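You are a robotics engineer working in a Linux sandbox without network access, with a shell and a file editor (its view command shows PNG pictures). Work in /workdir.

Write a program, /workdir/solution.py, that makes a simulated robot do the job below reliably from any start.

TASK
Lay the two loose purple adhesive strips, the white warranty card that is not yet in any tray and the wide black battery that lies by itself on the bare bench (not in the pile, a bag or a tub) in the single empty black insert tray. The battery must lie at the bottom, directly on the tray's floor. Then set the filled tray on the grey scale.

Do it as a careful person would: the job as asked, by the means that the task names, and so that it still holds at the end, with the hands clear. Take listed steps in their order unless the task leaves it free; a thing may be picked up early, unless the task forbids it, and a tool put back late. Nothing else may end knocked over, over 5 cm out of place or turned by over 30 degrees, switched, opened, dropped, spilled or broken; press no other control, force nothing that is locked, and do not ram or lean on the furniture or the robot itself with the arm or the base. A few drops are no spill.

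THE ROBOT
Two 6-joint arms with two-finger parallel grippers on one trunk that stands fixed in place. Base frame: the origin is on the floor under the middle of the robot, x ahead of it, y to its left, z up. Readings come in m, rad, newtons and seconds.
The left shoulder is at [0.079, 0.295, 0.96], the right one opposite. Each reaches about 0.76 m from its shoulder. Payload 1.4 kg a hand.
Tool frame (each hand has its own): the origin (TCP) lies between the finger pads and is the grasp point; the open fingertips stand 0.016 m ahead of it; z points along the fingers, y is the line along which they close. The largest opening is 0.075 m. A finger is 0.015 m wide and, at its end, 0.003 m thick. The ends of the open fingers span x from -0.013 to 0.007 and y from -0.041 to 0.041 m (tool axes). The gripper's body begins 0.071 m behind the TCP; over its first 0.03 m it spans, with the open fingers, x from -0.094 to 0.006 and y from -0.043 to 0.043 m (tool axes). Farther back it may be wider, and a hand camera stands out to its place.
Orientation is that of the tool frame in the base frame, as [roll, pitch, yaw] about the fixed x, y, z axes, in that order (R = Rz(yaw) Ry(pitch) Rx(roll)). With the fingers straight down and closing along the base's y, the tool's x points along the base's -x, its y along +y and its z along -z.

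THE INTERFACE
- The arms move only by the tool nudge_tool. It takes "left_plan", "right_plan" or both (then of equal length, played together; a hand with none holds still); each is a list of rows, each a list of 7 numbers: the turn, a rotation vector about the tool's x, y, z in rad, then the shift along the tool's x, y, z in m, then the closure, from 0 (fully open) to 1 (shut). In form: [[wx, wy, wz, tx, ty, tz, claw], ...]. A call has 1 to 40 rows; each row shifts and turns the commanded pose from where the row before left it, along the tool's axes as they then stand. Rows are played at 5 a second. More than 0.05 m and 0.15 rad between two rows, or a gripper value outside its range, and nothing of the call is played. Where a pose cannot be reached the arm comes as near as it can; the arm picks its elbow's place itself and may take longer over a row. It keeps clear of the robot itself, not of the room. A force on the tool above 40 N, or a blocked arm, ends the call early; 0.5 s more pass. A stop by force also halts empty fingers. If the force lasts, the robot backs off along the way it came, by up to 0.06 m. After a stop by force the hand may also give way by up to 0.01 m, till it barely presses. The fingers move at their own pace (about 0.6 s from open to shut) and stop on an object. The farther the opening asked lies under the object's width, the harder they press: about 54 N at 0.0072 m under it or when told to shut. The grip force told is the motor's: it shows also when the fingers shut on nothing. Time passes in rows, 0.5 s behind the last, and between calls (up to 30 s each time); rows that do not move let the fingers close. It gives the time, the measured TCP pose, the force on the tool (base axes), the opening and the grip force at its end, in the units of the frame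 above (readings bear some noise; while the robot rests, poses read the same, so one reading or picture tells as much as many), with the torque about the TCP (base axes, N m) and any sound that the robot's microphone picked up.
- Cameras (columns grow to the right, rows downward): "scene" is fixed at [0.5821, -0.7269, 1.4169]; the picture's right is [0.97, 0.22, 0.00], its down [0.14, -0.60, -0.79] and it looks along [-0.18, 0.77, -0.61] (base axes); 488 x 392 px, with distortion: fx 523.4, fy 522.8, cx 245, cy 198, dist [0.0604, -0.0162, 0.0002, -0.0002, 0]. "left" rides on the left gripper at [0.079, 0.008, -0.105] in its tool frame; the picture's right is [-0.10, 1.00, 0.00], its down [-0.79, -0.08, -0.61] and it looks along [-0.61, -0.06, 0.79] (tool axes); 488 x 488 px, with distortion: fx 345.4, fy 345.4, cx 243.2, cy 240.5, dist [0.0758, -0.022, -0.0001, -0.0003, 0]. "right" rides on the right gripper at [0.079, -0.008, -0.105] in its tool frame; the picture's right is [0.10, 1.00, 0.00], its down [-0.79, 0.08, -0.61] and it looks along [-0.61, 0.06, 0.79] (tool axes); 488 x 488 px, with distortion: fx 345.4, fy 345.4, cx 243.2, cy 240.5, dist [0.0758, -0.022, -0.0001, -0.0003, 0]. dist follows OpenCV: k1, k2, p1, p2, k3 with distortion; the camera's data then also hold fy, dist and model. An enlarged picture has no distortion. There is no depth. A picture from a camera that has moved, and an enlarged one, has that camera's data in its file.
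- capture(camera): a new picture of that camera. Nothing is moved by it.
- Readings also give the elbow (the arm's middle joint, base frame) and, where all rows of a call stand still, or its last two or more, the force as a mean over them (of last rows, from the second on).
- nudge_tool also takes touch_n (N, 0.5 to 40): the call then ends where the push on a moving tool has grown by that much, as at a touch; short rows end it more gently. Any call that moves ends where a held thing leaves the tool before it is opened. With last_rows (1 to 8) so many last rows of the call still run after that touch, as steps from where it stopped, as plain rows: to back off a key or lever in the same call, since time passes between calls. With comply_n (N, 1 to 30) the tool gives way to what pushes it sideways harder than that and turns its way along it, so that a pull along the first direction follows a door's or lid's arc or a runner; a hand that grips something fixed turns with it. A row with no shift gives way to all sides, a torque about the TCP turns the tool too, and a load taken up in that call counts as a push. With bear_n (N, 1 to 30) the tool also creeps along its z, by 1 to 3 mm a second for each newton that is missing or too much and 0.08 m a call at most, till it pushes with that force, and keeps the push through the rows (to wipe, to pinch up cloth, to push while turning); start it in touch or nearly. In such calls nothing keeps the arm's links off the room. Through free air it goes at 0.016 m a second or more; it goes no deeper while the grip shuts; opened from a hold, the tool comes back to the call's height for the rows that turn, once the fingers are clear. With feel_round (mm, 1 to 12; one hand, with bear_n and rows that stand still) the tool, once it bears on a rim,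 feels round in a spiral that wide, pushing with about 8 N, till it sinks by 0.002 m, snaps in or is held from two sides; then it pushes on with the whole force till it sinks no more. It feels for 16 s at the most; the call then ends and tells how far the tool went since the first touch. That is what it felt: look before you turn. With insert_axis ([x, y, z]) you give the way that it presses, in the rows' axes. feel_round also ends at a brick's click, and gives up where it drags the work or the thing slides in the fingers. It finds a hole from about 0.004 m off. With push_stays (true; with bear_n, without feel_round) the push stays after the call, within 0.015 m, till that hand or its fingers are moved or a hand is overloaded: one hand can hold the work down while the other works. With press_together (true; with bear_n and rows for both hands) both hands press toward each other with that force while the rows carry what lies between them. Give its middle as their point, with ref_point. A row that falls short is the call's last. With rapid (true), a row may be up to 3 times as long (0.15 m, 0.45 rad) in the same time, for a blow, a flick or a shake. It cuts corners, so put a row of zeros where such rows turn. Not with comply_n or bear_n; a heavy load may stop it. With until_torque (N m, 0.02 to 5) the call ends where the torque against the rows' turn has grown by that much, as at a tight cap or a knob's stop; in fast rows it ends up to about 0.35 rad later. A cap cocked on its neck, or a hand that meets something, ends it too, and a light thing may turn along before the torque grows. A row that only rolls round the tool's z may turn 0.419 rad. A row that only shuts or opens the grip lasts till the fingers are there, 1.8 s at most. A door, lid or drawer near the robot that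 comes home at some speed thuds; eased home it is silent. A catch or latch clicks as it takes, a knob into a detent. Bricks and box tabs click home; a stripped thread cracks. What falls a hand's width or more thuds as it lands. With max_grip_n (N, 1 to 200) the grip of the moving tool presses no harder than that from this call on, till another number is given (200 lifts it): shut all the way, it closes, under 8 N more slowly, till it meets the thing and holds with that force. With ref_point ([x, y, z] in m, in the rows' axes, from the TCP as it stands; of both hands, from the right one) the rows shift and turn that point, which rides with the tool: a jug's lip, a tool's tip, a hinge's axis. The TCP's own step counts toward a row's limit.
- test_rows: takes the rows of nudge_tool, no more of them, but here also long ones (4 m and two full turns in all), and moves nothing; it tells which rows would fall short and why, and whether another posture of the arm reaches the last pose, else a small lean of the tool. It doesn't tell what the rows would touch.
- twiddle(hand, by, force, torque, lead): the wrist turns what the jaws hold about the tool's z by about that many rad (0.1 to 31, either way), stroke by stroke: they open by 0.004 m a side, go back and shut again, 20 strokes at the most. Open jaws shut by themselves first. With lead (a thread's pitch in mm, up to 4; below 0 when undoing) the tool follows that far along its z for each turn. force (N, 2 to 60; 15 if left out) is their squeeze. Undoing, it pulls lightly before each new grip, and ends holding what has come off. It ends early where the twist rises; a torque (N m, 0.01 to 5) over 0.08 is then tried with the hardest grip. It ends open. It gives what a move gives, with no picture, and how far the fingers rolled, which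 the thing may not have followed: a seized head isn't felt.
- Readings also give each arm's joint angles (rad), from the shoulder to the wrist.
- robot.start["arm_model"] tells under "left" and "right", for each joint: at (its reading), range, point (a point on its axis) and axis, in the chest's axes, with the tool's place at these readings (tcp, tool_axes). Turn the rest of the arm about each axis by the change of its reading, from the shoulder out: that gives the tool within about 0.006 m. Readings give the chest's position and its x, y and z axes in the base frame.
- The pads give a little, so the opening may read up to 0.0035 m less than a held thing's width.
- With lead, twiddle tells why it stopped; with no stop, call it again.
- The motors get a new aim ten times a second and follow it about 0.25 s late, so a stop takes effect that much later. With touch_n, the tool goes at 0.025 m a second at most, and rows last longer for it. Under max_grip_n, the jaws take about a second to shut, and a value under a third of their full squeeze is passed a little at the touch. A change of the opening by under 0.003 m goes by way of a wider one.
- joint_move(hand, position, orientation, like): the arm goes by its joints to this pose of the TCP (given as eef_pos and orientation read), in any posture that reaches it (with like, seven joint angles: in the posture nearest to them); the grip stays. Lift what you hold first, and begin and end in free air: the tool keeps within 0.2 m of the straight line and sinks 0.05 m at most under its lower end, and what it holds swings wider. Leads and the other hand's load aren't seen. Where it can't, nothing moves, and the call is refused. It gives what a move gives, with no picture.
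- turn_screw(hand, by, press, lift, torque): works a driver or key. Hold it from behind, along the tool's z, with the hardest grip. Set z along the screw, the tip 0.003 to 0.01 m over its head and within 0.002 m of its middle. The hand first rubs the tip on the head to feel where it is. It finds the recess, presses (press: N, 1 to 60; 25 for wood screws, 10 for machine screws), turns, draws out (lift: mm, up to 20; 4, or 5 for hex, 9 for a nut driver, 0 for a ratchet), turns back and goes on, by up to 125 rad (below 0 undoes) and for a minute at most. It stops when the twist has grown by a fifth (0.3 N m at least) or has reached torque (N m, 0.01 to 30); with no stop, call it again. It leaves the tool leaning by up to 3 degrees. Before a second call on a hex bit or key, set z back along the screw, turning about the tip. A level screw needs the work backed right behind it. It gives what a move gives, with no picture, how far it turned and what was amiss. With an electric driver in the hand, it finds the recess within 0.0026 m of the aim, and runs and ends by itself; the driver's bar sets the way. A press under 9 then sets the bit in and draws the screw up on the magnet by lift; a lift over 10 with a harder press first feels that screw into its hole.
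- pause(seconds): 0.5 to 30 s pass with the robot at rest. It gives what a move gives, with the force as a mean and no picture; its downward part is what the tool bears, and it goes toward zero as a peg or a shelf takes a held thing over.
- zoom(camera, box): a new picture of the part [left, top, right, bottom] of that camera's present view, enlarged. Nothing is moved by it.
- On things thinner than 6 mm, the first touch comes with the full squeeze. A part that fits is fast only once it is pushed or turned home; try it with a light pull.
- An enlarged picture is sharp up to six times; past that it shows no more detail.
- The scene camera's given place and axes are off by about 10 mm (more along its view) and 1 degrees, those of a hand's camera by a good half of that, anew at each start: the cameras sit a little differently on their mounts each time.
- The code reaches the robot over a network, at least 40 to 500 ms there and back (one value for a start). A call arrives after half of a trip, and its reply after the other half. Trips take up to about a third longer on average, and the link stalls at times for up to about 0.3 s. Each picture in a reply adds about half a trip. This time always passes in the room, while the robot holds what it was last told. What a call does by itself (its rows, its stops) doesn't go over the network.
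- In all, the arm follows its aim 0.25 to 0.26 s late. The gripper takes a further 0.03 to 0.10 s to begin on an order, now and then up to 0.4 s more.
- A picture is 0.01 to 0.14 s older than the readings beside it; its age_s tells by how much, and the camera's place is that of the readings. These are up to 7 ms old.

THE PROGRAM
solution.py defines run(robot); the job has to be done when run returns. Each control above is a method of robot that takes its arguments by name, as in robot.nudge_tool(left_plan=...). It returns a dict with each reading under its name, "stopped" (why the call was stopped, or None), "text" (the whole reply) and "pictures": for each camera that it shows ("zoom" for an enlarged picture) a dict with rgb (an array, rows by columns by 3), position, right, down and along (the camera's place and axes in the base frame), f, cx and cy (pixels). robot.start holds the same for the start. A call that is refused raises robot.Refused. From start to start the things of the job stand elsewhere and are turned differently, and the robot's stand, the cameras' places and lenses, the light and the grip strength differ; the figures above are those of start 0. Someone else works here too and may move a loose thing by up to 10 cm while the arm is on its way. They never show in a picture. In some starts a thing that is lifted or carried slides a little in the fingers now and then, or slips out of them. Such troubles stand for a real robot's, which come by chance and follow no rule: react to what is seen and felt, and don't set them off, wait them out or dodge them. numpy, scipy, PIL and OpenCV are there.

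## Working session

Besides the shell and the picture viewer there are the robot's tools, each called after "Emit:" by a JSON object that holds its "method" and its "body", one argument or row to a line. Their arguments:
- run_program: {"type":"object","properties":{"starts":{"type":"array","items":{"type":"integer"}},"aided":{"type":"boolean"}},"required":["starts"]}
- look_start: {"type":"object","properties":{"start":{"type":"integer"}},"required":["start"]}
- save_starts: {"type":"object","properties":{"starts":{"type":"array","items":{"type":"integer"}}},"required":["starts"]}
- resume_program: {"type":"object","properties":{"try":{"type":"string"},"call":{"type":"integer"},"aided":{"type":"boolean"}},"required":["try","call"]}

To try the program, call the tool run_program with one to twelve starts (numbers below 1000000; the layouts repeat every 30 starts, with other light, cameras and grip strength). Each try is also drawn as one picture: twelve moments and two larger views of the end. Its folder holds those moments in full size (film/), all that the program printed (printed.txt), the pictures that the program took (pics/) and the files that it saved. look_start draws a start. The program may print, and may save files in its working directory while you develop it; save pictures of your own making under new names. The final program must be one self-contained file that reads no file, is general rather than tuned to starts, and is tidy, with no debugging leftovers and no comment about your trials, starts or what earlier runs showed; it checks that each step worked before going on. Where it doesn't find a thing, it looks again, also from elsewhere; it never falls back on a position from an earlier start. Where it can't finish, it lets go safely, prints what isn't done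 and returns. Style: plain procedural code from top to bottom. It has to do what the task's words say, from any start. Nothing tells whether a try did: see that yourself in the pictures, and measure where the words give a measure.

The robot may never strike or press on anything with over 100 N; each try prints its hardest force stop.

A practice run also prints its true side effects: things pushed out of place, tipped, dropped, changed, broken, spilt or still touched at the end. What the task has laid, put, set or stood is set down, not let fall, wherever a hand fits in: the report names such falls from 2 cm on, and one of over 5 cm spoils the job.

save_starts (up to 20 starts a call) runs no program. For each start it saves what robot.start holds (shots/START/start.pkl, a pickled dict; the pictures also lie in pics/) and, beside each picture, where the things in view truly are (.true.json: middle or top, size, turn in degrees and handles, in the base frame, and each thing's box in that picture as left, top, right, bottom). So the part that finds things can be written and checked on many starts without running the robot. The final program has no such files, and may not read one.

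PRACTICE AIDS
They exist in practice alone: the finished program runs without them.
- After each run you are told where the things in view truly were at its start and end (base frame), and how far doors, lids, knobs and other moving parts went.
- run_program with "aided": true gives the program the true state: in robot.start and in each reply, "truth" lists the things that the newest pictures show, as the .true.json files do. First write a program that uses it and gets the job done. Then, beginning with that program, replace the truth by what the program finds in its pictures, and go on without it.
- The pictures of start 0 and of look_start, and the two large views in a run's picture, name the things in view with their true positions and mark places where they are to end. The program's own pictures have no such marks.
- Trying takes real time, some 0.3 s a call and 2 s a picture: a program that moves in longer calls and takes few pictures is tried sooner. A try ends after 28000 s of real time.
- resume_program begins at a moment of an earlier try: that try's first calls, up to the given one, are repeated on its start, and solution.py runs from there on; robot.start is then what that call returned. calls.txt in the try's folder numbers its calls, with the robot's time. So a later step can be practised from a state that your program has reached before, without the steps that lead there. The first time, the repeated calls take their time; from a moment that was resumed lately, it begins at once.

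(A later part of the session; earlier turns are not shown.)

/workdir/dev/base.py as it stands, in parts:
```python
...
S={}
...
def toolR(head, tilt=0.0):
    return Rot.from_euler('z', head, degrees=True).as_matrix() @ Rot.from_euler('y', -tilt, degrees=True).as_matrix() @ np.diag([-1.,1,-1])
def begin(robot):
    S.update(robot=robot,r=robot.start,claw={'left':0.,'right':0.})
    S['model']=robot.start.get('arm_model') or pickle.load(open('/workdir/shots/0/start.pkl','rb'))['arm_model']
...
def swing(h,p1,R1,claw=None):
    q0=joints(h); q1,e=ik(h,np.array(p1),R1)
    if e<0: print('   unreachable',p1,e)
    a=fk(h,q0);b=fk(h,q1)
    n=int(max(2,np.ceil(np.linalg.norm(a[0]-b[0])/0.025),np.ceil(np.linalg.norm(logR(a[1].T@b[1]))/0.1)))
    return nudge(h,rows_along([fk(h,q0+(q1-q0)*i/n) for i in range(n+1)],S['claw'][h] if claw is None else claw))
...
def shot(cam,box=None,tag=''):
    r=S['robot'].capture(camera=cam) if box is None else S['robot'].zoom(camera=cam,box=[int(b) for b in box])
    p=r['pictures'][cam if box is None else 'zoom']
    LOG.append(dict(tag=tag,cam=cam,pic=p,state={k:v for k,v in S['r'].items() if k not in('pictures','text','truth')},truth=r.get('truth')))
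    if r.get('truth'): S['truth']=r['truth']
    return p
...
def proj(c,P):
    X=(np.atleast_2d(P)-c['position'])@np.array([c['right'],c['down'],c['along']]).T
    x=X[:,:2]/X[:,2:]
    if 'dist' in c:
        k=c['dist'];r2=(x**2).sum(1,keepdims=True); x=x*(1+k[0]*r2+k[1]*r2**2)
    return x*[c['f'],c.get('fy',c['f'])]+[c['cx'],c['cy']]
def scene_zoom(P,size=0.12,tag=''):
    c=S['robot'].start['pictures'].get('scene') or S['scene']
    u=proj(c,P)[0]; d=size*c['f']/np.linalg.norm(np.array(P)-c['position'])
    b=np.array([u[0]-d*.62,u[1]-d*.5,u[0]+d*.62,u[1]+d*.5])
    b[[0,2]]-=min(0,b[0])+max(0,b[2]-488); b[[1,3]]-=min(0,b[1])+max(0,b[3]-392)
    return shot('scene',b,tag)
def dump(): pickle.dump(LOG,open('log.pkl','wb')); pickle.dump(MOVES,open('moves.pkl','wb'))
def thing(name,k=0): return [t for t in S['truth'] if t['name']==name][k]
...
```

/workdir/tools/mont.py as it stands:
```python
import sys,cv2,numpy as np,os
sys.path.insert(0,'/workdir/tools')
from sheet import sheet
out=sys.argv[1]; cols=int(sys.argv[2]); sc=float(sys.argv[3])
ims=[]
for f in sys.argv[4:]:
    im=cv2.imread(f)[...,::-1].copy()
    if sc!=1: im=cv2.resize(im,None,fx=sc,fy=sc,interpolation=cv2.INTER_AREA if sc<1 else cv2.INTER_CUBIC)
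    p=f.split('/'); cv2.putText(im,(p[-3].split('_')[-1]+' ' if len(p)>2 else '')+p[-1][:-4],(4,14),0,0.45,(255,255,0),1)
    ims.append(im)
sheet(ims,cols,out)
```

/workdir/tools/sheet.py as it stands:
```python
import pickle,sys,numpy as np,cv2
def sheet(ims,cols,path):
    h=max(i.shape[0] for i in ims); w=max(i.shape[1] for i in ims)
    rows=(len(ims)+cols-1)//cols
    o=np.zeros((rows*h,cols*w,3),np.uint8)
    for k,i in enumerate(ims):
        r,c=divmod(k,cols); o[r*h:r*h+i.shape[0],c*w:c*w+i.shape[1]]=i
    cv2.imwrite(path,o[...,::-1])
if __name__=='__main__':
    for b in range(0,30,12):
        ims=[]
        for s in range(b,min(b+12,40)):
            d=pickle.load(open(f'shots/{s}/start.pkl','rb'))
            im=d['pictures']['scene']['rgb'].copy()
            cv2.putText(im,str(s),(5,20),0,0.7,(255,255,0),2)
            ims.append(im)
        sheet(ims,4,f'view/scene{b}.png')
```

```bash
cd /workdir; R=$(ls -d runs/* | tail -1); cat $R/out.txt | grep -v "^  3 \|true" | cut -c1-170
```

```text
mount [-6.1414 -3.1921 23.2523] 0.699646135996554
PINCH adhesive strip 1 dhead -90 tilt 36 w0 0.075 force 9 w 0.044 roll 0 {}
   p0 lean=0.00 d=[-0.7  0.8  2.3] rot=[-0.1  0.1 -0.1] Fz=1.6 M=[-0.02, -0.04, 0.06] w=0.0748 g=0.1
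   p1 lean=0.62 d=[-1.1  0.4  0.7] rot=[-0.   0.1  0.1] Fz=6.3 M=[0.08, -0.14, 0.1] w=0.0747 g=0.1
   p2 lean=-0.01 d=[-1.2  0.6 -0.2] rot=[-0.6  0.2  0.3] Fz=7.1 M=[-0.03, -0.03, 0.15] w=0.0748 g=0.1
   p3 lean=0.03 d=[-1.5  0.4 -0.4] rot=[-0.5  0.1  0.3] Fz=7.4 M=[0.03, 0.02, 0.07] w=0.0748 g=0.1
   p4 lean=0.42 d=[-1.9 -0.7 -1.1] rot=[-0.5  0.1  0.3] Fz=9.0 M=[0.11, -0.1, 0.1] w=0.0747 g=0.2
   p5 lean=0.37 d=[-1.5 -0.  -1.1] rot=[-0.5  0.1  0.3] Fz=8.2 M=[0.06, -0.11, -0.01] w=0.0747 g=0.0
   stopped: stopped in row 6 (left hand): the held thing left the tool; the commanded pose is now the measured one
  shut d=[ 0.6 -1.7  2.5] rot=[-0.5 -0.7  0.5] Fz=1.9 M=[-0.05, -0.06, 0.03] w=0.0421 g=0.5
  ease d=[12.8 -6.7 23.9] rot=[-1.2 -3.5  1.2] Fz=0.4 M=[-0.05, -0.02, -0.04] w=0.0441 g=1.0
     TRUTH up [0.637, 0.08, 0.807] sides [43. 29. 42. 30.] z [0.797 0.802 0.8   0.794] 0.817 0.88
PINCH adhesive strip 1 dhead -90 tilt 36 w0 0.075 force 9 w 0.044 roll 1.5 {}
   p0 lean=0.00 d=[0.2 0.5 2. ] rot=[-0.2 -0.1  0.2] Fz=1.4 M=[0.05, 0.06, -0.02] w=0.0749 g=0.0
   p1 lean=0.76 d=[-0.2  1.4 -0.2] rot=[-0.1  0.3  0.1] Fz=5.5 M=[0.1, -0.13, 0.04] w=0.0748 g=0.0
   p2 lean=0.80 d=[ 0.   1.  -0.7] rot=[-0.5  0.3  0.3] Fz=8.0 M=[0.24, -0.11, 0.11] w=0.0746 g=0.0
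   p3 lean=0.63 d=[ 0.2  1.3 -1.4] rot=[-1.3  0.4  0.6] Fz=8.4 M=[0.24, -0.05, 0.13] w=0.0746 g=0.0
   p4 lean=-0.26 d=[-0.5  0.  -2.1] rot=[-1.6  0.1  0.9] Fz=9.7 M=[-0.07, 0.07, 0.08] w=0.0746 g=0.0
  shut d=[ 0.2  0.9 -2.1] rot=[-1.6 -0.5  0.9] Fz=8.0 M=[-0.02, 0.02, 0.0] w=0.0435 g=3.4
  ease d=[1.7 1.1 0.3] rot=[-1.7  0.1  1.2] Fz=3.2 M=[-0.08, 0.07, -0.03] w=0.0434 g=0.1
     TRUTH up [0.64, 0.078, 0.806] sides [42. 30. 43. 30.] z [0.8   0.798 0.793 0.795] 0.814 0.91
PINCH adhesive strip 1 dhead -90 tilt 36 w0 0.075 force 9 w 0.044 roll -1.5 {}
   p0 lean=0.00 d=[0.8 0.  2. ] rot=[-0.3 -0.2  0.1] Fz=1.5 M=[0.02, 0.12, -0.02] w=0.0752 g=0.0
   p1 lean=0.00 d=[0.3 0.3 0.4] rot=[ 0.4 -0.6 -0.2] Fz=3.8 M=[-0.08, 0.23, -0.01] w=0.0752 g=0.1
   p2 lean=-0.77 d=[-0.5 -0.4 -1.4] rot=[ 0.5 -0.5 -0.6] Fz=9.4 M=[-0.19, 0.21, -0.2] w=0.0751 g=0.1
   p3 lean=-0.77 d=[-0.5 -0.5 -1.4] rot=[ 1.2 -0.4 -0.8] Fz=8.0 M=[-0.12, 0.22, -0.05] w=0.0751 g=0.0
   p4 lean=0.33 d=[-1.  -0.4 -2.2] rot=[ 1.2 -0.3 -1. ] Fz=9.9 M=[0.06, -0.12, -0.09] w=0.0751 g=0.0
   stopped: stopped in row 6 (left hand): the held thing left the tool; the commanded pose is now the measured one
  shut d=[2.2 1.9 0.8] rot=[ 1.  -0.6 -1.2] Fz=1.7 M=[-0.01, -0.13, 0.02] w=0.047 g=0.0
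  ease d=[14.6 -6.4 23.1] rot=[ 0.3 -3.7 -0.1] Fz=0.1 M=[-0.03, -0.09, 0.02] w=0.0431 g=0.7
     TRUTH up [0.636, 0.073, 0.804] sides [47. 29. 46. 30.] z [0.8   0.795 0.792 0.797] 0.812 1.0
PINCH adhesive strip 0 dhead -90 tilt 27 w0 0.075 force 9 w 0.044 roll 1.5 {}
   p0 lean=0.00 d=[ 1.6 -0.4  0.7] rot=[-0.4 -0.4  0.2] Fz=1.7 M=[0.14, -0.11, 0.03] w=0.0751 g=0.0
   p1 lean=0.00 d=[ 1.1  0.5 -0.5] rot=[-0.2 -0.1  0.3] Fz=4.2 M=[0.1, -0.15, 0.05] w=0.0751 g=0.0
   p2 lean=0.84 d=[ 1.   0.5 -1.4] rot=[-0.3 -0.1  0.3] Fz=8.5 M=[0.17, -0.22, 0.0] w=0.0748 g=0.2
   p3 lean=1.07 d=[ 0.8  0.2 -2. ] rot=[-0.6  0.3  0.4] Fz=7.6 M=[0.17, -0.27, 0.04] w=0.0748 g=0.0
   p4 lean=-0.72 d=[ 0.4 -1.4 -2. ] rot=[-1.3  0.1  0.8] Fz=9.4 M=[-0.07, 0.28, -0.14] w=0.0752 g=0.1
   p5 lean=-0.02 d=[ 0.5 -0.3 -2.3] rot=[-1.2  0.1  0.7] Fz=9.3 M=[-0.01, 0.0, -0.04] w=0.0752 g=0.0
   stopped: stopped in row 6 (left hand): the held thing left the tool; the commanded pose is now the measured one
  shut d=[ 2.1 -1.7  0.4] rot=[-1.4 -0.3  0.9] Fz=1.4 M=[-0.1, 0.01, 0.04] w=0.0476 g=1.7
  ease d=[ 8.2 -3.8 11.1] rot=[-1.8 -1.8  1.2] Fz=-2.1 M=[0.04, -0.02, -0.02] w=0.0433 g=0.3
     TRUTH up [0.606, 0.108, 0.813] sides [43. 30. 43. 30.] z [0.807 0.802 0.8   0.807] 0.823 0.86
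PINCH adhesive strip 0 dhead -90 tilt 27 w0 0.075 force 9 w 0.044 roll -1.5 {}
   p0 lean=0.00 d=[-0.8  0.8  1.4] rot=[ 0.1  0.3 -0.2] Fz=-0.2 M=[0.02, 0.06, 0.0] w=0.075 g=0.1
   p1 lean=-0.93 d=[-2.   0.  -1.1] rot=[ 0.3  0.5 -0.2] Fz=6.2 M=[-0.05, 0.25, -0.04] w=0.075 g=0.0
   p2 lean=-0.63 d=[-2.3  0.1 -2.1] rot=[ 1.   0.6 -0.8] Fz=7.0 M=[-0.15, 0.1, -0.18] w=0.0749 g=0.0
   p3 lean=-0.70 d=[-2.   1.4 -2.4] rot=[ 1.4  0.6 -1. ] Fz=7.5 M=[-0.07, 0.21, 0.02] w=0.0749 g=0.1
   p4 lean=0.80 d=[-1.5  2.5 -2.9] rot=[ 1.5  0.9 -1.3] Fz=9.0 M=[0.16, -0.23, 0.08] w=0.0749 g=0.1
   p5 lean=0.64 d=[-1.6  1.7 -2.7] rot=[ 1.6  1.  -1.1] Fz=9.3 M=[0.16, -0.17, 0.06] w=0.0746 g=0.1
   p6 lean=-0.27 d=[-1.7  1.4 -2.9] rot=[ 1.4  0.9 -1. ] Fz=9.3 M=[0.0, 0.13, -0.05] w=0.0749 g=0.1
   stopped: stopped in row 6 (left hand): the held thing left the tool; the commanded pose is now the measured one
  shut d=[ 0.9  2.  -0.4] rot=[ 1.1  0.3 -1.1] Fz=1.0 M=[0.05, 0.13, -0.03] w=0.0472 g=0.0
  ease d=[ 8.1 -3.3 13.6] rot=[ 0.6 -1.6 -0.5] Fz=-1.7 M=[-0.02, -0.1, -0.08] w=0.0441 g=0.4
     TRUTH up [0.606, 0.107, 0.81] sides [44. 30. 44. 30.] z [0.801 0.798 0.802 0.804] 0.818 0.9
PINCH warranty card 0 dhead 0 tilt 12 w0 0.075 force 9 w 0.053 roll 1.5 {}
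   p0 lean=0.00 d=[ 0.5 -0.8  3.2] rot=[ 0.3  0.  -0.1] Fz=-0.5 M=[-0.03, -0.01, -0.06] w=0.0749 g=0.0
   p1 lean=0.00 d=[-1.5  1.5  0.6] rot=[-0.3  0.  -0.1] Fz=3.9 M=[0.05, 0.1, 0.06] w=0.0749 g=0.0
   p2 lean=0.00 d=[-2.2  1.5 -0.1] rot=[-0.5  0.2  0. ] Fz=3.3 M=[0.11, 0.08, -0.02] w=0.0748 g=0.0
   p3 lean=1.15 d=[-2.5  0.9 -0.6] rot=[-0.6  0.1  0.1] Fz=7.7 M=[0.19, 0.29, -0.03] w=0.0748 g=0.0
   p4 lean=0.95 d=[-3.   0.7 -1.6] rot=[-1.2  0.4  0.3] Fz=8.4 M=[0.15, 0.28, -0.02] w=0.0748 g=0.1
   p5 lean=-0.89 d=[-3.1  0.5 -1.7] rot=[-2.   0.5  0.6] Fz=7.1 M=[-0.18, -0.17, -0.02] w=0.0748 g=0.0
   p6 lean=-0.79 d=[-3.1  0.3 -2.1] rot=[-1.8  0.4  0.4] Fz=10.0 M=[-0.22, -0.22, -0.06] w=0.0748 g=0.1
   p7 lean=1.07 d=[-3.   1.1 -2. ] rot=[-1.5  0.2  0.3] Fz=8.7 M=[0.17, 0.33, 0.01] w=0.0748 g=0.1
   p8 lean=0.74 d=[-3.   1.1 -2. ] rot=[-1.5  0.2  0.3] Fz=9.3 M=[0.12, 0.25, -0.02] w=0.0749 g=0.0
   p9 lean=-0.80 d=[-3.2  0.6 -2.1] rot=[-1.7  0.2  0.5] Fz=9.4 M=[-0.17, -0.24, -0.06] w=0.0749 g=0.0
   p10 lean=-0.80 d=[-3.1  0.9 -2. ] rot=[-1.8  0.2  0.5] Fz=9.2 M=[-0.11, -0.28, 0.0] w=0.0749 g=0.0
   p11 lean=-0.78 d=[-2.9  0.7 -2. ] rot=[-1.8  0.2  0.5] Fz=9.3 M=[-0.18, -0.22, -0.01] w=0.0749 g=0.1
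   stopped: stopped in row 4 (left hand): the held thing left the tool; the commanded pose is now the measured one
  shut d=[-1.2  1.2  0.2] rot=[-1.3  0.2  0.1] Fz=0.4 M=[0.02, -0.03, -0.04] w=0.0602 g=0.2
  ease d=[ 3.8 -1.4  8.8] rot=[ 0.  -0.5 -0. ] Fz=-1.7 M=[-0.02, -0.01, 0.01] w=0.0534 g=0.2
     TRUTH up [0.561, 0.163, 0.804] sides [72. 59. 72. 55.] z [0.8   0.806 0.793 0.791] 0.815 0.95
PINCH warranty card 0 dhead 0 tilt 12 w0 0.075 force 9 w 0.053 roll -1.5 {}
   p0 lean=0.00 d=[ 0.8 -0.4  1.8] rot=[ 0.4 -0.1 -0. ] Fz=0.4 M=[-0.03, -0.06, 0.02] w=0.0748 g=0.1
   p1 lean=-0.74 d=[-1.4 -0.6  1.2] rot=[-0.1  0.1  0.1] Fz=5.5 M=[-0.08, -0.14, 0.04] w=0.0747 g=0.0
   p2 lean=-0.82 d=[-1.4 -0.2  0.6] rot=[ 0.3 -0.1 -0. ] Fz=7.0 M=[-0.12, -0.19, 0.0] w=0.0746 g=0.1
   p3 lean=-0.68 d=[-1.4 -0.   0.2] rot=[ 0.7 -0.  -0.2] Fz=6.8 M=[-0.1, -0.15, -0.04] w=0.0749 g=0.0
   p4 lean=1.13 d=[-1.6  1.3 -0.4] rot=[ 1.5 -0.2 -0.5] Fz=8.2 M=[0.25, 0.26, 0.07] w=0.0749 g=0.1
   p5 lean=0.89 d=[-1.8  0.1 -0.4] rot=[ 1.3 -0.3 -0.3] Fz=8.2 M=[0.12, 0.27, 0.06] w=0.0749 g=0.0
   p6 lean=-0.78 d=[-1.7  0.2 -1. ] rot=[ 0.8  0.  -0.2] Fz=8.9 M=[-0.1, -0.27, 0.01] w=0.0749 g=0.1
   p7 lean=-0.45 d=[-1.6 -0.2 -0.8] rot=[ 0.9  0.  -0.2] Fz=9.0 M=[-0.1, -0.12, -0.06] w=0.0749 g=0.0
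   p8 lean=-0.27 d=[-1.6 -0.2 -0.8] rot=[ 0.9  0.  -0.2] Fz=8.7 M=[-0.07, -0.06, -0.02] w=0.0749 g=0.2
  shut d=[-2.1 -0.3 -0.8] rot=[ 0.9  0.  -0.1] Fz=8.3 M=[-0.03, 0.06, -0.01] w=0.0527 g=4.4
  ease d=[-2.  -0.8  0.7] rot=[ 1.  -0.1 -0.1] Fz=1.4 M=[-0.05, 0.05, -0.08] w=0.0523 g=0.0
     TRUTH up [0.559, 0.163, 0.801] sides [72. 56. 72. 55.] z [0.793 0.791 0.794 0.797] 0.81 0.9
```

```bash
cd /workdir; cat > dev/e3.py <<'E'
def run(robot):
    begin(robot); S['truth']=robot.start['truth']; h='right'
    tray=np.array(thing('insert tray')['centre']); sc=np.array(thing('check scale')['centre']); bat=np.array(thing('wide battery')['centre'])
    scene_zoom(tray,0.17); scene_zoom(sc,0.2); scene_zoom(bat,0.1)
    def aim(P,size):
        c=shot(h); u=proj(c,P)[0]; u=np.clip(u,size,488-size); shot(h,[u[0]-size,u[1]-size,u[0]+size,u[1]+size])
    swing(h,bat+[-0.05,-0.05,0.15],toolR(30,10)); shot(h)
    swing(h,tray+[-0.06,-0.07,0.05],toolR(45,35)); aim(tray+[0.03,-0.08,0],70)
    swing(h,tray+[0.1,-0.1,0.04],toolR(135,30)); aim(tray+[0.065,-0.065,0],90)
    swing(h,tray+[-0.0,-0.04,0.12],toolR(45,10)); shot(h)
    swing(h,tray+[-0.035,-0.035,0.05],toolR(-45,20)); shot(h)
    swing(h,tray+[-0.035,-0.035,0.12],toolR(-45,20))
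    swing(h,sc+[-0.06,0,0.13],toolR(0,20)); shot(h)
    swing(h,sc+[-0.02,0,0.06],toolR(-10,30)); shot(h)
    dump()
E
cat dev/base.py dev/vis0.py dev/aid.py dev/e3.py > solution.py
```

```text
(no output)
```

Emit:
{"method": "run_program", "body": {
  "starts": [7],
  "aided": true
}}

```text
start 7: the program ran to its end; ended at 23 s after 20 calls; force stops 0; side effects: none; picture: runs/011_start7/film.png
truly, at the start (base frame, m): wide battery middle [0.445, -0.021, 0.762], turned -45.0 degrees; insert top [0.324, 0.115, 0.762], turned -45.0 degrees; adhesive strip middle [0.499, 0.145, 0.76], its own corners [[0.467, 0.139, 0.76], [0.486, 0.116, 0.76], [0.53, 0.151, 0.76], [0.511, 0.174, 0.76]], 100% lying open; adhesive strip middle [0.534, 0.117, 0.76], its own corners [[0.504, 0.105, 0.76], [0.527, 0.086, 0.76], [0.564, 0.128, 0.76], [0.541, 0.148, 0.76]], 100% lying open; warranty card middle [0.453, 0.198, 0.76], its own corners [[0.405, 0.191, 0.76], [0.454, 0.15, 0.76], [0.5, 0.205, 0.76], [0.451, 0.246, 0.76]], 100% lying open; insert tray middle [0.325, 0.113, 0.767], turned -45.0 degrees; check scale middle [0.569, -0.184, 0.769], turned 101.0 degrees; phone battery middle [0.531, 0.405, 0.821], turned -173.0 degrees; phone battery middle [0.533, 0.406, 0.816], turned -170.0 degrees; phone battery middle [0.532, 0.401, 0.807], turned -165.0 degrees; phone battery middle [0.533, 0.405, 0.812], turned -169.0 degrees; phone battery middle [0.536, 0.403, 0.803], turned -164.0 degrees; phone battery middle [0.535, 0.398, 0.794], turned -156.0 degrees; phone battery middle [0.536, 0.402, 0.798], turned -163.0 degrees; phone battery middle [0.536, 0.396, 0.789], turned -157.0 degrees; phone battery middle [0.536, 0.394, 0.785], turned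 -157.0 degrees
truly, at the end (base frame, m): wide battery middle [0.445, -0.021, 0.762], turned -45.0 degrees; insert top [0.324, 0.115, 0.762], turned -45.0 degrees; adhesive strip middle [0.499, 0.145, 0.76], its own corners [[0.467, 0.139, 0.76], [0.486, 0.116, 0.76], [0.53, 0.151, 0.76], [0.511, 0.174, 0.76]], 100% lying open; adhesive strip middle [0.534, 0.117, 0.76], its own corners [[0.504, 0.105, 0.76], [0.527, 0.086, 0.76], [0.564, 0.128, 0.76], [0.541, 0.148, 0.76]], 100% lying open; warranty card middle [0.453, 0.198, 0.76], its own corners [[0.405, 0.191, 0.76], [0.454, 0.15, 0.76], [0.5, 0.205, 0.76], [0.451, 0.246, 0.76]], 100% lying open; insert tray middle [0.325, 0.113, 0.767], turned -45.0 degrees; check scale middle [0.569, -0.184, 0.769], turned 101.0 degrees; check scale tare button middle [0.62, -0.121, 0.779], slid to -0.0 (shut 0.0, open 0.002); rejects tub middle [0.725, -0.053, 0.785], turned -45.0 degrees; returns tub middle [0.626, 0.046, 0.785], turned -45.0 degrees; phone battery middle [0.61, 0.062, 0.765], turned 45.0 degrees; phone battery middle [0.531, 0.405, 0.821], turned -173.0 degrees; phone battery middle [0.533, 0.406, 0.816], turned -170.0 degrees; phone battery middle [0.532, 0.401, 0.807], turned -165.0 degrees; phone battery middle [0.533, 0.405, 0.812], turned -169.0 degrees; phone battery middle [0.536, 0.403, 0.803], turned -164.0 degrees
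truly, parts that move: check scale tare button slides from 0 (shut) to 2 (open) mm: -0 at the start, -0 to -0 on the way, -0 at the end
```

```bash
cd /workdir; R=$(ls -d runs/* | tail -1); cat $R/out.txt | cut -c1-170;  python3 tools/mont.py view/a.png 4 1 $(ls $R/pics/*.png | tail -12)
```

```text
cat: runs/011_start7/out.txt: No such file or directory
```

View /workdir/view/a.png

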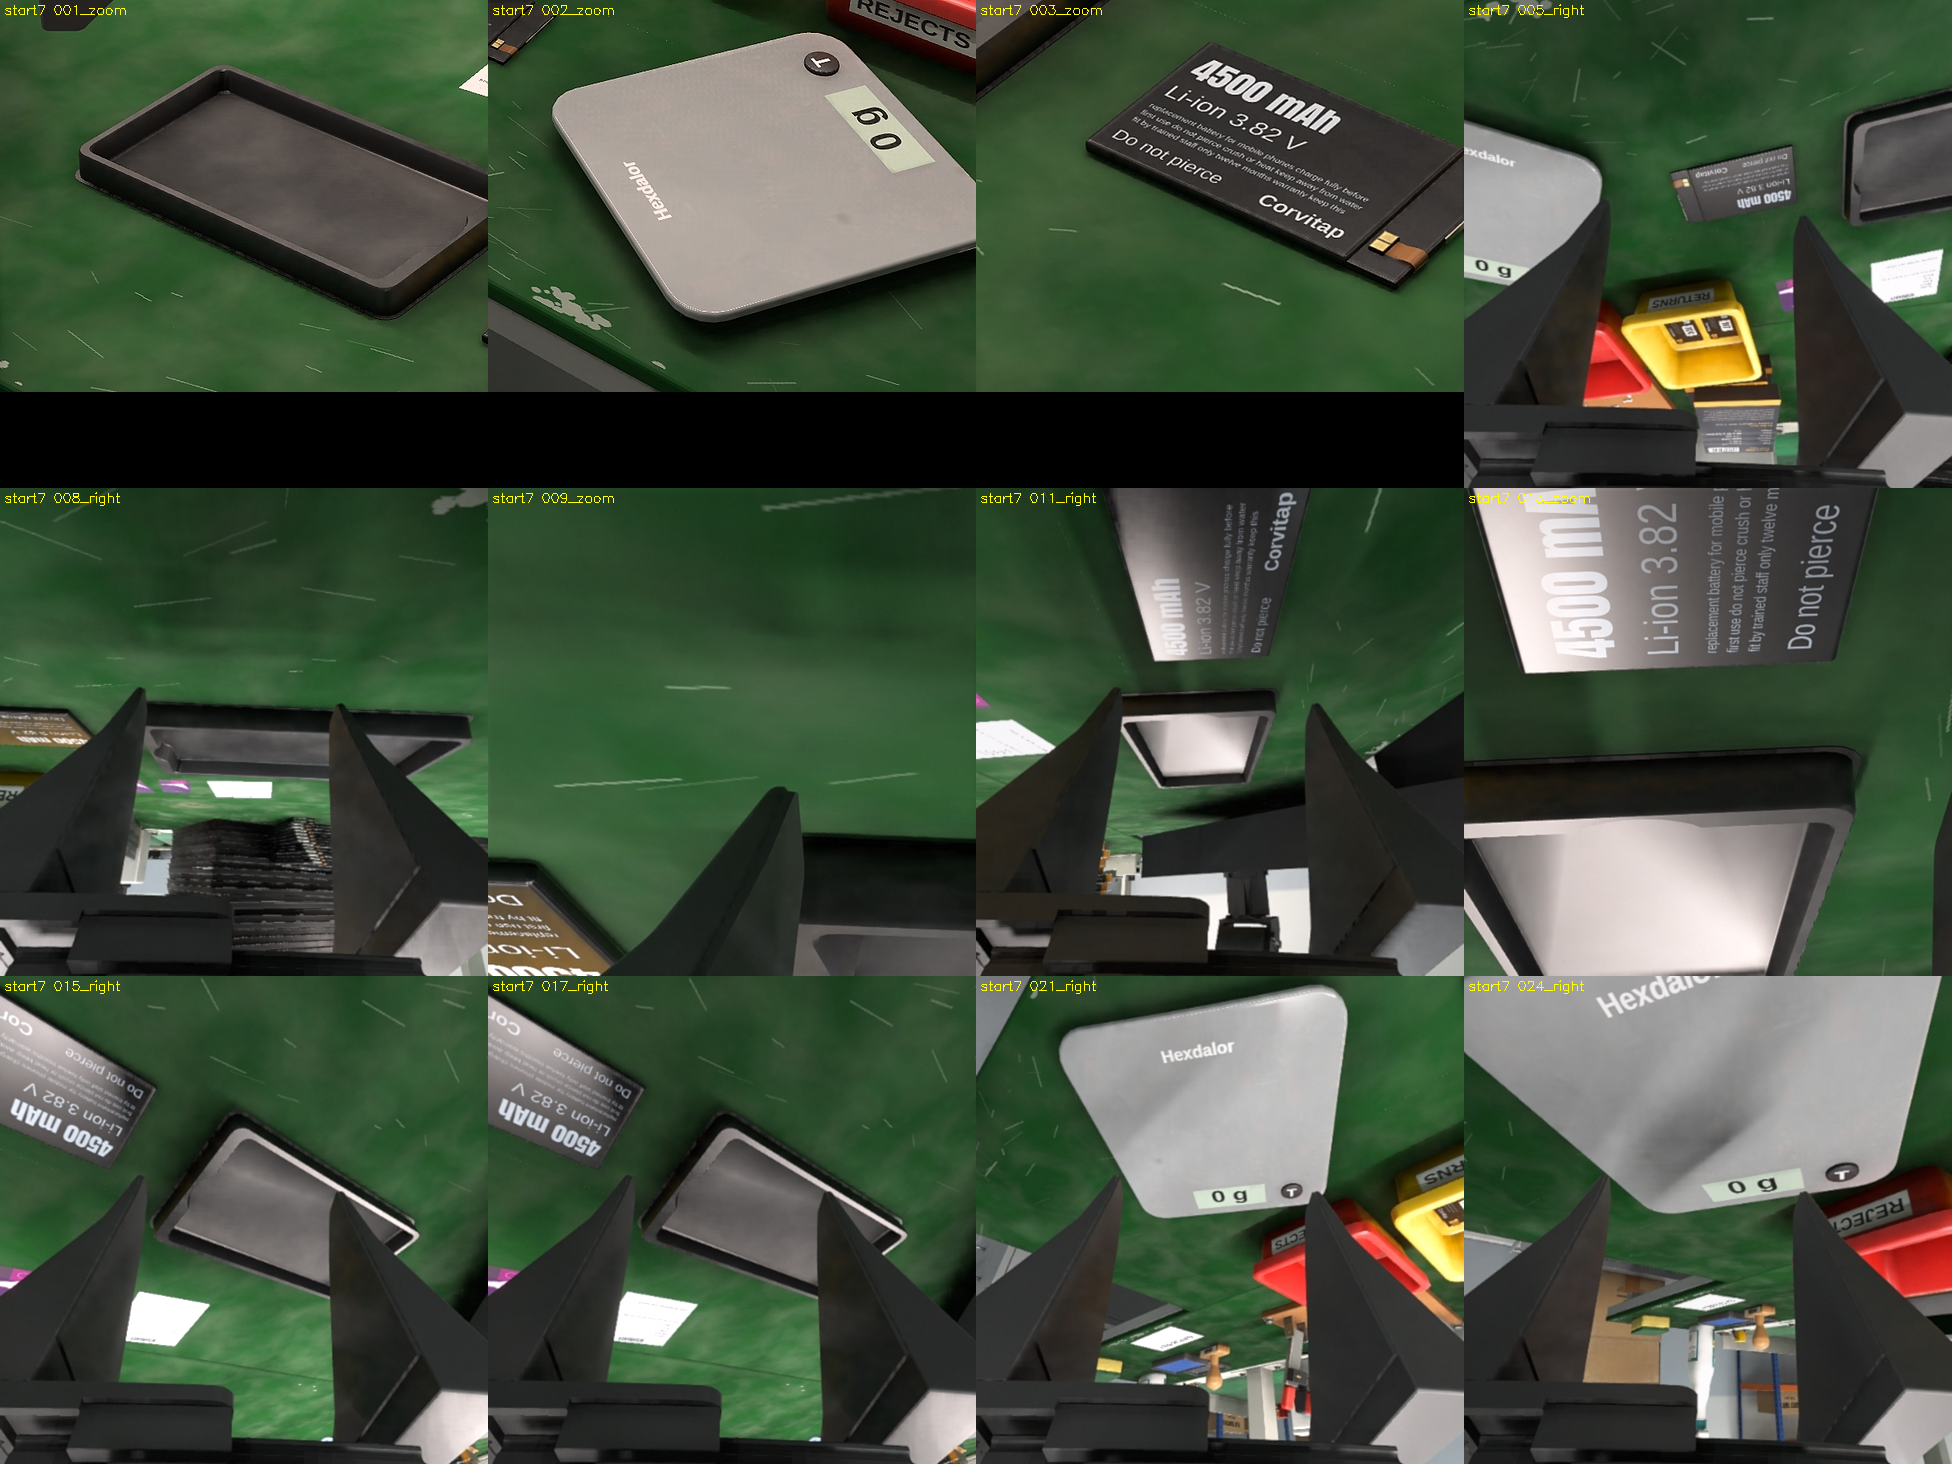

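```bash
cd /workdir && ls -la . dev tools runs && cat dev/base.py
```

```text
.:
total 52
drwxr-xr-x  9 agent agent  4096 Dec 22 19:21 .
drwxr-xr-x 22 root  root   4096 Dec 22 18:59 ..
drwxr-xr-x  2 agent agent  4096 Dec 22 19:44 dev
drwxr-xr-x  2 agent agent  4096 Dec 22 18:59 pics
drwxr-xr-x 12 agent agent  4096 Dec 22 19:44 runs
drwxr-xr-x 42 agent agent  4096 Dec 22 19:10 shots
-rw-r--r--  1 agent agent 13031 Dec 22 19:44 solution.py
drwxr-xr-x  3 agent agent  4096 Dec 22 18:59 start0
drwxr-xr-x  2 agent agent  4096 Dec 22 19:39 tools
drwxr-xr-x  2 agent agent  4096 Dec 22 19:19 view

dev:
total 36
drwxr-xr-x 2 agent agent 4096 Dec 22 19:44 .
drwxr-xr-x 9 agent agent 4096 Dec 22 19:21 ..
-rw-r--r-- 1 agent agent 3431 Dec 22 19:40 aid.py
-rw-r--r-- 1 agent agent 4832 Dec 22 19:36 base.py
-rw-r--r-- 1 agent agent 1416 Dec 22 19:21 e1.py
-rw-r--r-- 1 agent agent 1945 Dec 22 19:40 e2.py
-rw-r--r-- 1 agent agent  926 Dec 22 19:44 e3.py
-rw-r--r-- 1 agent agent 3842 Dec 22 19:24 vis0.py

runs:
total 48
drwxr-xr-x 12 agent agent 4096 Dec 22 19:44 .
drwxr-xr-x  9 agent agent 4096 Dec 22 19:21 ..
drwxr-xr-x  3 agent agent 4096 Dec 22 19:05 002_start1
drwxr-xr-x  4 agent agent 4096 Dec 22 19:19 004_start0
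drwxr-xr-x  4 agent agent 4096 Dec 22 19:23 005_start24
drwxr-xr-x  4 agent agent 4096 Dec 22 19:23 005_start6
drwxr-xr-x  4 agent agent 4096 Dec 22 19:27 006_start6
drwxr-xr-x  4 agent agent 4096 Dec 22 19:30 007_start6
drwxr-xr-x  4 agent agent 4096 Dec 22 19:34 008_start27
drwxr-xr-x  4 agent agent 4096 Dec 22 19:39 009_start27
drwxr-xr-x  4 agent agent 4096 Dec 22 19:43 010_start27
drwxr-xr-x  4 agent agent 4096 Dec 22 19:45 011_start7

tools:
total 32
drwxr-xr-x 2 agent agent 4096 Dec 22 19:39 .
drwxr-xr-x 9 agent agent 4096 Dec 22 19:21 ..
-rw-r--r-- 1 agent agent  880 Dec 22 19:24 cal1.py
-rw-r--r-- 1 agent agent 2043 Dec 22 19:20 kin.py
-rw-r--r-- 1 agent agent 1103 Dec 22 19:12 list.py
-rw-r--r-- 1 agent agent  488 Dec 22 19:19 mont.py
-rw-r--r-- 1 agent agent  692 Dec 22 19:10 sheet.py
-rw-r--r-- 1 agent agent  862 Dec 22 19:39 stiff.py
import numpy as np, pickle, cv2
from scipy.spatial.transform import Rotation as Rot
from scipy.optimize import least_squares
np.set_printoptions(precision=4, suppress=True, linewidth=200)
J=[0,1,3,4,5,6]
S={}
LOG=[];MOVES=[]
def rv(w): return cv2.Rodrigues(np.asarray(w,float))[0]
def logR(R): return Rot.from_matrix(R).as_rotvec()
T0=np.array([[0,0,1.],[0,1,0],[-1,0,0]]); HAND=np.array([0.0438,0,0.1664]); L1,L2,L3=0.264,0.2522,0.074
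def foot(h): return np.array([0.06,0.3 if h=='left' else -0.3,0.96])
def fk(h,q):
    yaw,sh,el,wr,side,roll=q; pitch=sh+el+wr
    r=0.02+L1*np.cos(sh)+L2*np.cos(sh+el)+L3*np.cos(pitch); z=-(L1*np.sin(sh)+L2*np.sin(sh+el)+L3*np.sin(pitch))
    R=rv([0,0,yaw])@Rot.from_euler('YZX',[pitch,side,roll]).as_matrix()@T0
    return foot(h)+[r*np.cos(yaw),r*np.sin(yaw),z]+R@HAND,R
def ik(h,p,R):
    w=p-R@HAND-foot(h); yaw=np.arctan2(w[1],w[0])
    pitch,side,roll=Rot.from_matrix(rv([0,0,-yaw])@R@T0.T).as_euler('YZX')
    r=np.hypot(w[0],w[1])-0.02-L3*np.cos(pitch); d=-w[2]-L3*np.sin(pitch)
    el=np.arccos(np.clip((r*r+d*d-L1**2-L2**2)/(2*L1*L2),-1,1))
    sh=np.arctan2(d,r)-np.arctan2(L2*np.sin(el),L1+L2*np.cos(el))
    q=np.array([yaw,sh,el,pitch-sh-el,side,roll])
    return q,min(el-0.3,2.7-el,1.536-abs(q[3]-0.24),1.4-abs(side),2.05-abs(roll))
def jac(h,q,pt=np.zeros(3)):
    p,R=fk(h,q); out=[]
    for d in np.eye(6)*1e-5:
        a,B=fk(h,q+d); out.append(np.r_[a+B@pt-p-R@pt,logR(B@R.T)]/1e-5)
    return np.array(out).T
def joints(h): return ik(h,*pose(h))[0]
def pose(h):
    r=S['r']
    return np.array(r[h+'_eef_pos']), Rot.from_euler('xyz', r[h+'_orientation']).as_matrix()
def toolR(head, tilt=0.0):
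    return Rot.from_euler('z', head, degrees=True).as_matrix() @ Rot.from_euler('y', -tilt, degrees=True).as_matrix() @ np.diag([-1.,1,-1])
def begin(robot):
    S.update(robot=robot,r=robot.start,claw={'left':0.,'right':0.})
    S['model']=robot.start.get('arm_model') or pickle.load(open('/workdir/shots/0/start.pkl','rb'))['arm_model']
def nudge(h,rows,**kw):
    r=S['robot'].nudge_tool(**{h+'_plan':[[float(x) for x in row] for row in rows]},**kw)
    MOVES.append(dict(h=h,rows=rows,kw=kw,a={k:v for k,v in S['r'].items() if k.startswith(h)},b={k:v for k,v in r.items() if k.startswith(h)},stopped=r['stopped']))
    S['r']=r; S['claw'][h]=rows[-1][6]
    if r['stopped']: print('   stopped:',r['stopped'])
    return r
def rows_along(poses,claw):
    return [[*logR(a[1].T@b[1]),*(a[1].T@(b[0]-a[0])),claw] for a,b in zip(poses,poses[1:])]
def line(h,p1,R1,step=0.02,turn=0.1,claw=None,**kw):
    p0,R0=pose(h); w=logR(R0.T@R1)
    n=int(max(1,np.ceil(np.linalg.norm(p1-p0)/step),np.ceil(np.linalg.norm(w)/turn)))
    return nudge(h,rows_along([(p0+(p1-p0)*i/n,R0@rv(w*i/n)) for i in range(n+1)],S['claw'][h] if claw is None else claw),**kw)
def swing(h,p1,R1,claw=None):
    q0=joints(h); q1,e=ik(h,np.array(p1),R1)
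    if e<0: print('   unreachable',p1,e)
    a=fk(h,q0);b=fk(h,q1)
    n=int(max(2,np.ceil(np.linalg.norm(a[0]-b[0])/0.025),np.ceil(np.linalg.norm(logR(a[1].T@b[1]))/0.1)))
    return nudge(h,rows_along([fk(h,q0+(q1-q0)*i/n) for i in range(n+1)],S['claw'][h] if claw is None else claw))
def hold(h,n=2,claw=None,**kw):
    return nudge(h,[[0]*6+[S['claw'][h] if claw is None else claw]]*n,**kw)
def shot(cam,box=None,tag=''):
    r=S['robot'].capture(camera=cam) if box is None else S['robot'].zoom(camera=cam,box=[int(b) for b in box])
    p=r['pictures'][cam if box is None else 'zoom']
    LOG.append(dict(tag=tag,cam=cam,pic=p,state={k:v for k,v in S['r'].items() if k not in('pictures','text','truth')},truth=r.get('truth')))
    if r.get('truth'): S['truth']=r['truth']
    return p
def show(h,tag='',tp=None,TR=None):
    p,R=pose(h); r=S['r']
    s=f"{tag} t={r['time_s']} p={p} F={r[h+'_contact_force']} M={r[h+'_moment']} open={r[h+'_opening']} g={r[h+'_grasp_force']}"
    if tp is not None: s+=f' err={(p-tp)*1000} {np.degrees(logR(TR.T@R))}'
    print(s)
def proj(c,P):
    X=(np.atleast_2d(P)-c['position'])@np.array([c['right'],c['down'],c['along']]).T
    x=X[:,:2]/X[:,2:]
    if 'dist' in c:
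        k=c['dist'];r2=(x**2).sum(1,keepdims=True); x=x*(1+k[0]*r2+k[1]*r2**2)
    return x*[c['f'],c.get('fy',c['f'])]+[c['cx'],c['cy']]
def scene_zoom(P,size=0.12,tag=''):
    c=S['robot'].start['pictures'].get('scene') or S['scene']
    u=proj(c,P)[0]; d=size*c['f']/np.linalg.norm(np.array(P)-c['position'])
    b=np.array([u[0]-d*.62,u[1]-d*.5,u[0]+d*.62,u[1]+d*.5])
    b[[0,2]]-=min(0,b[0])+max(0,b[2]-488); b[[1,3]]-=min(0,b[1])+max(0,b[3]-392)
    return shot('scene',b,tag)
def dump(): pickle.dump(LOG,open('log.pkl','wb')); pickle.dump(MOVES,open('moves.pkl','wb'))
def thing(name,k=0): return [t for t in S['truth'] if t['name']==name][k]
import builtins
def print(*a):
    with open('out.txt','a') as f: builtins.print(*a,file=f)
```

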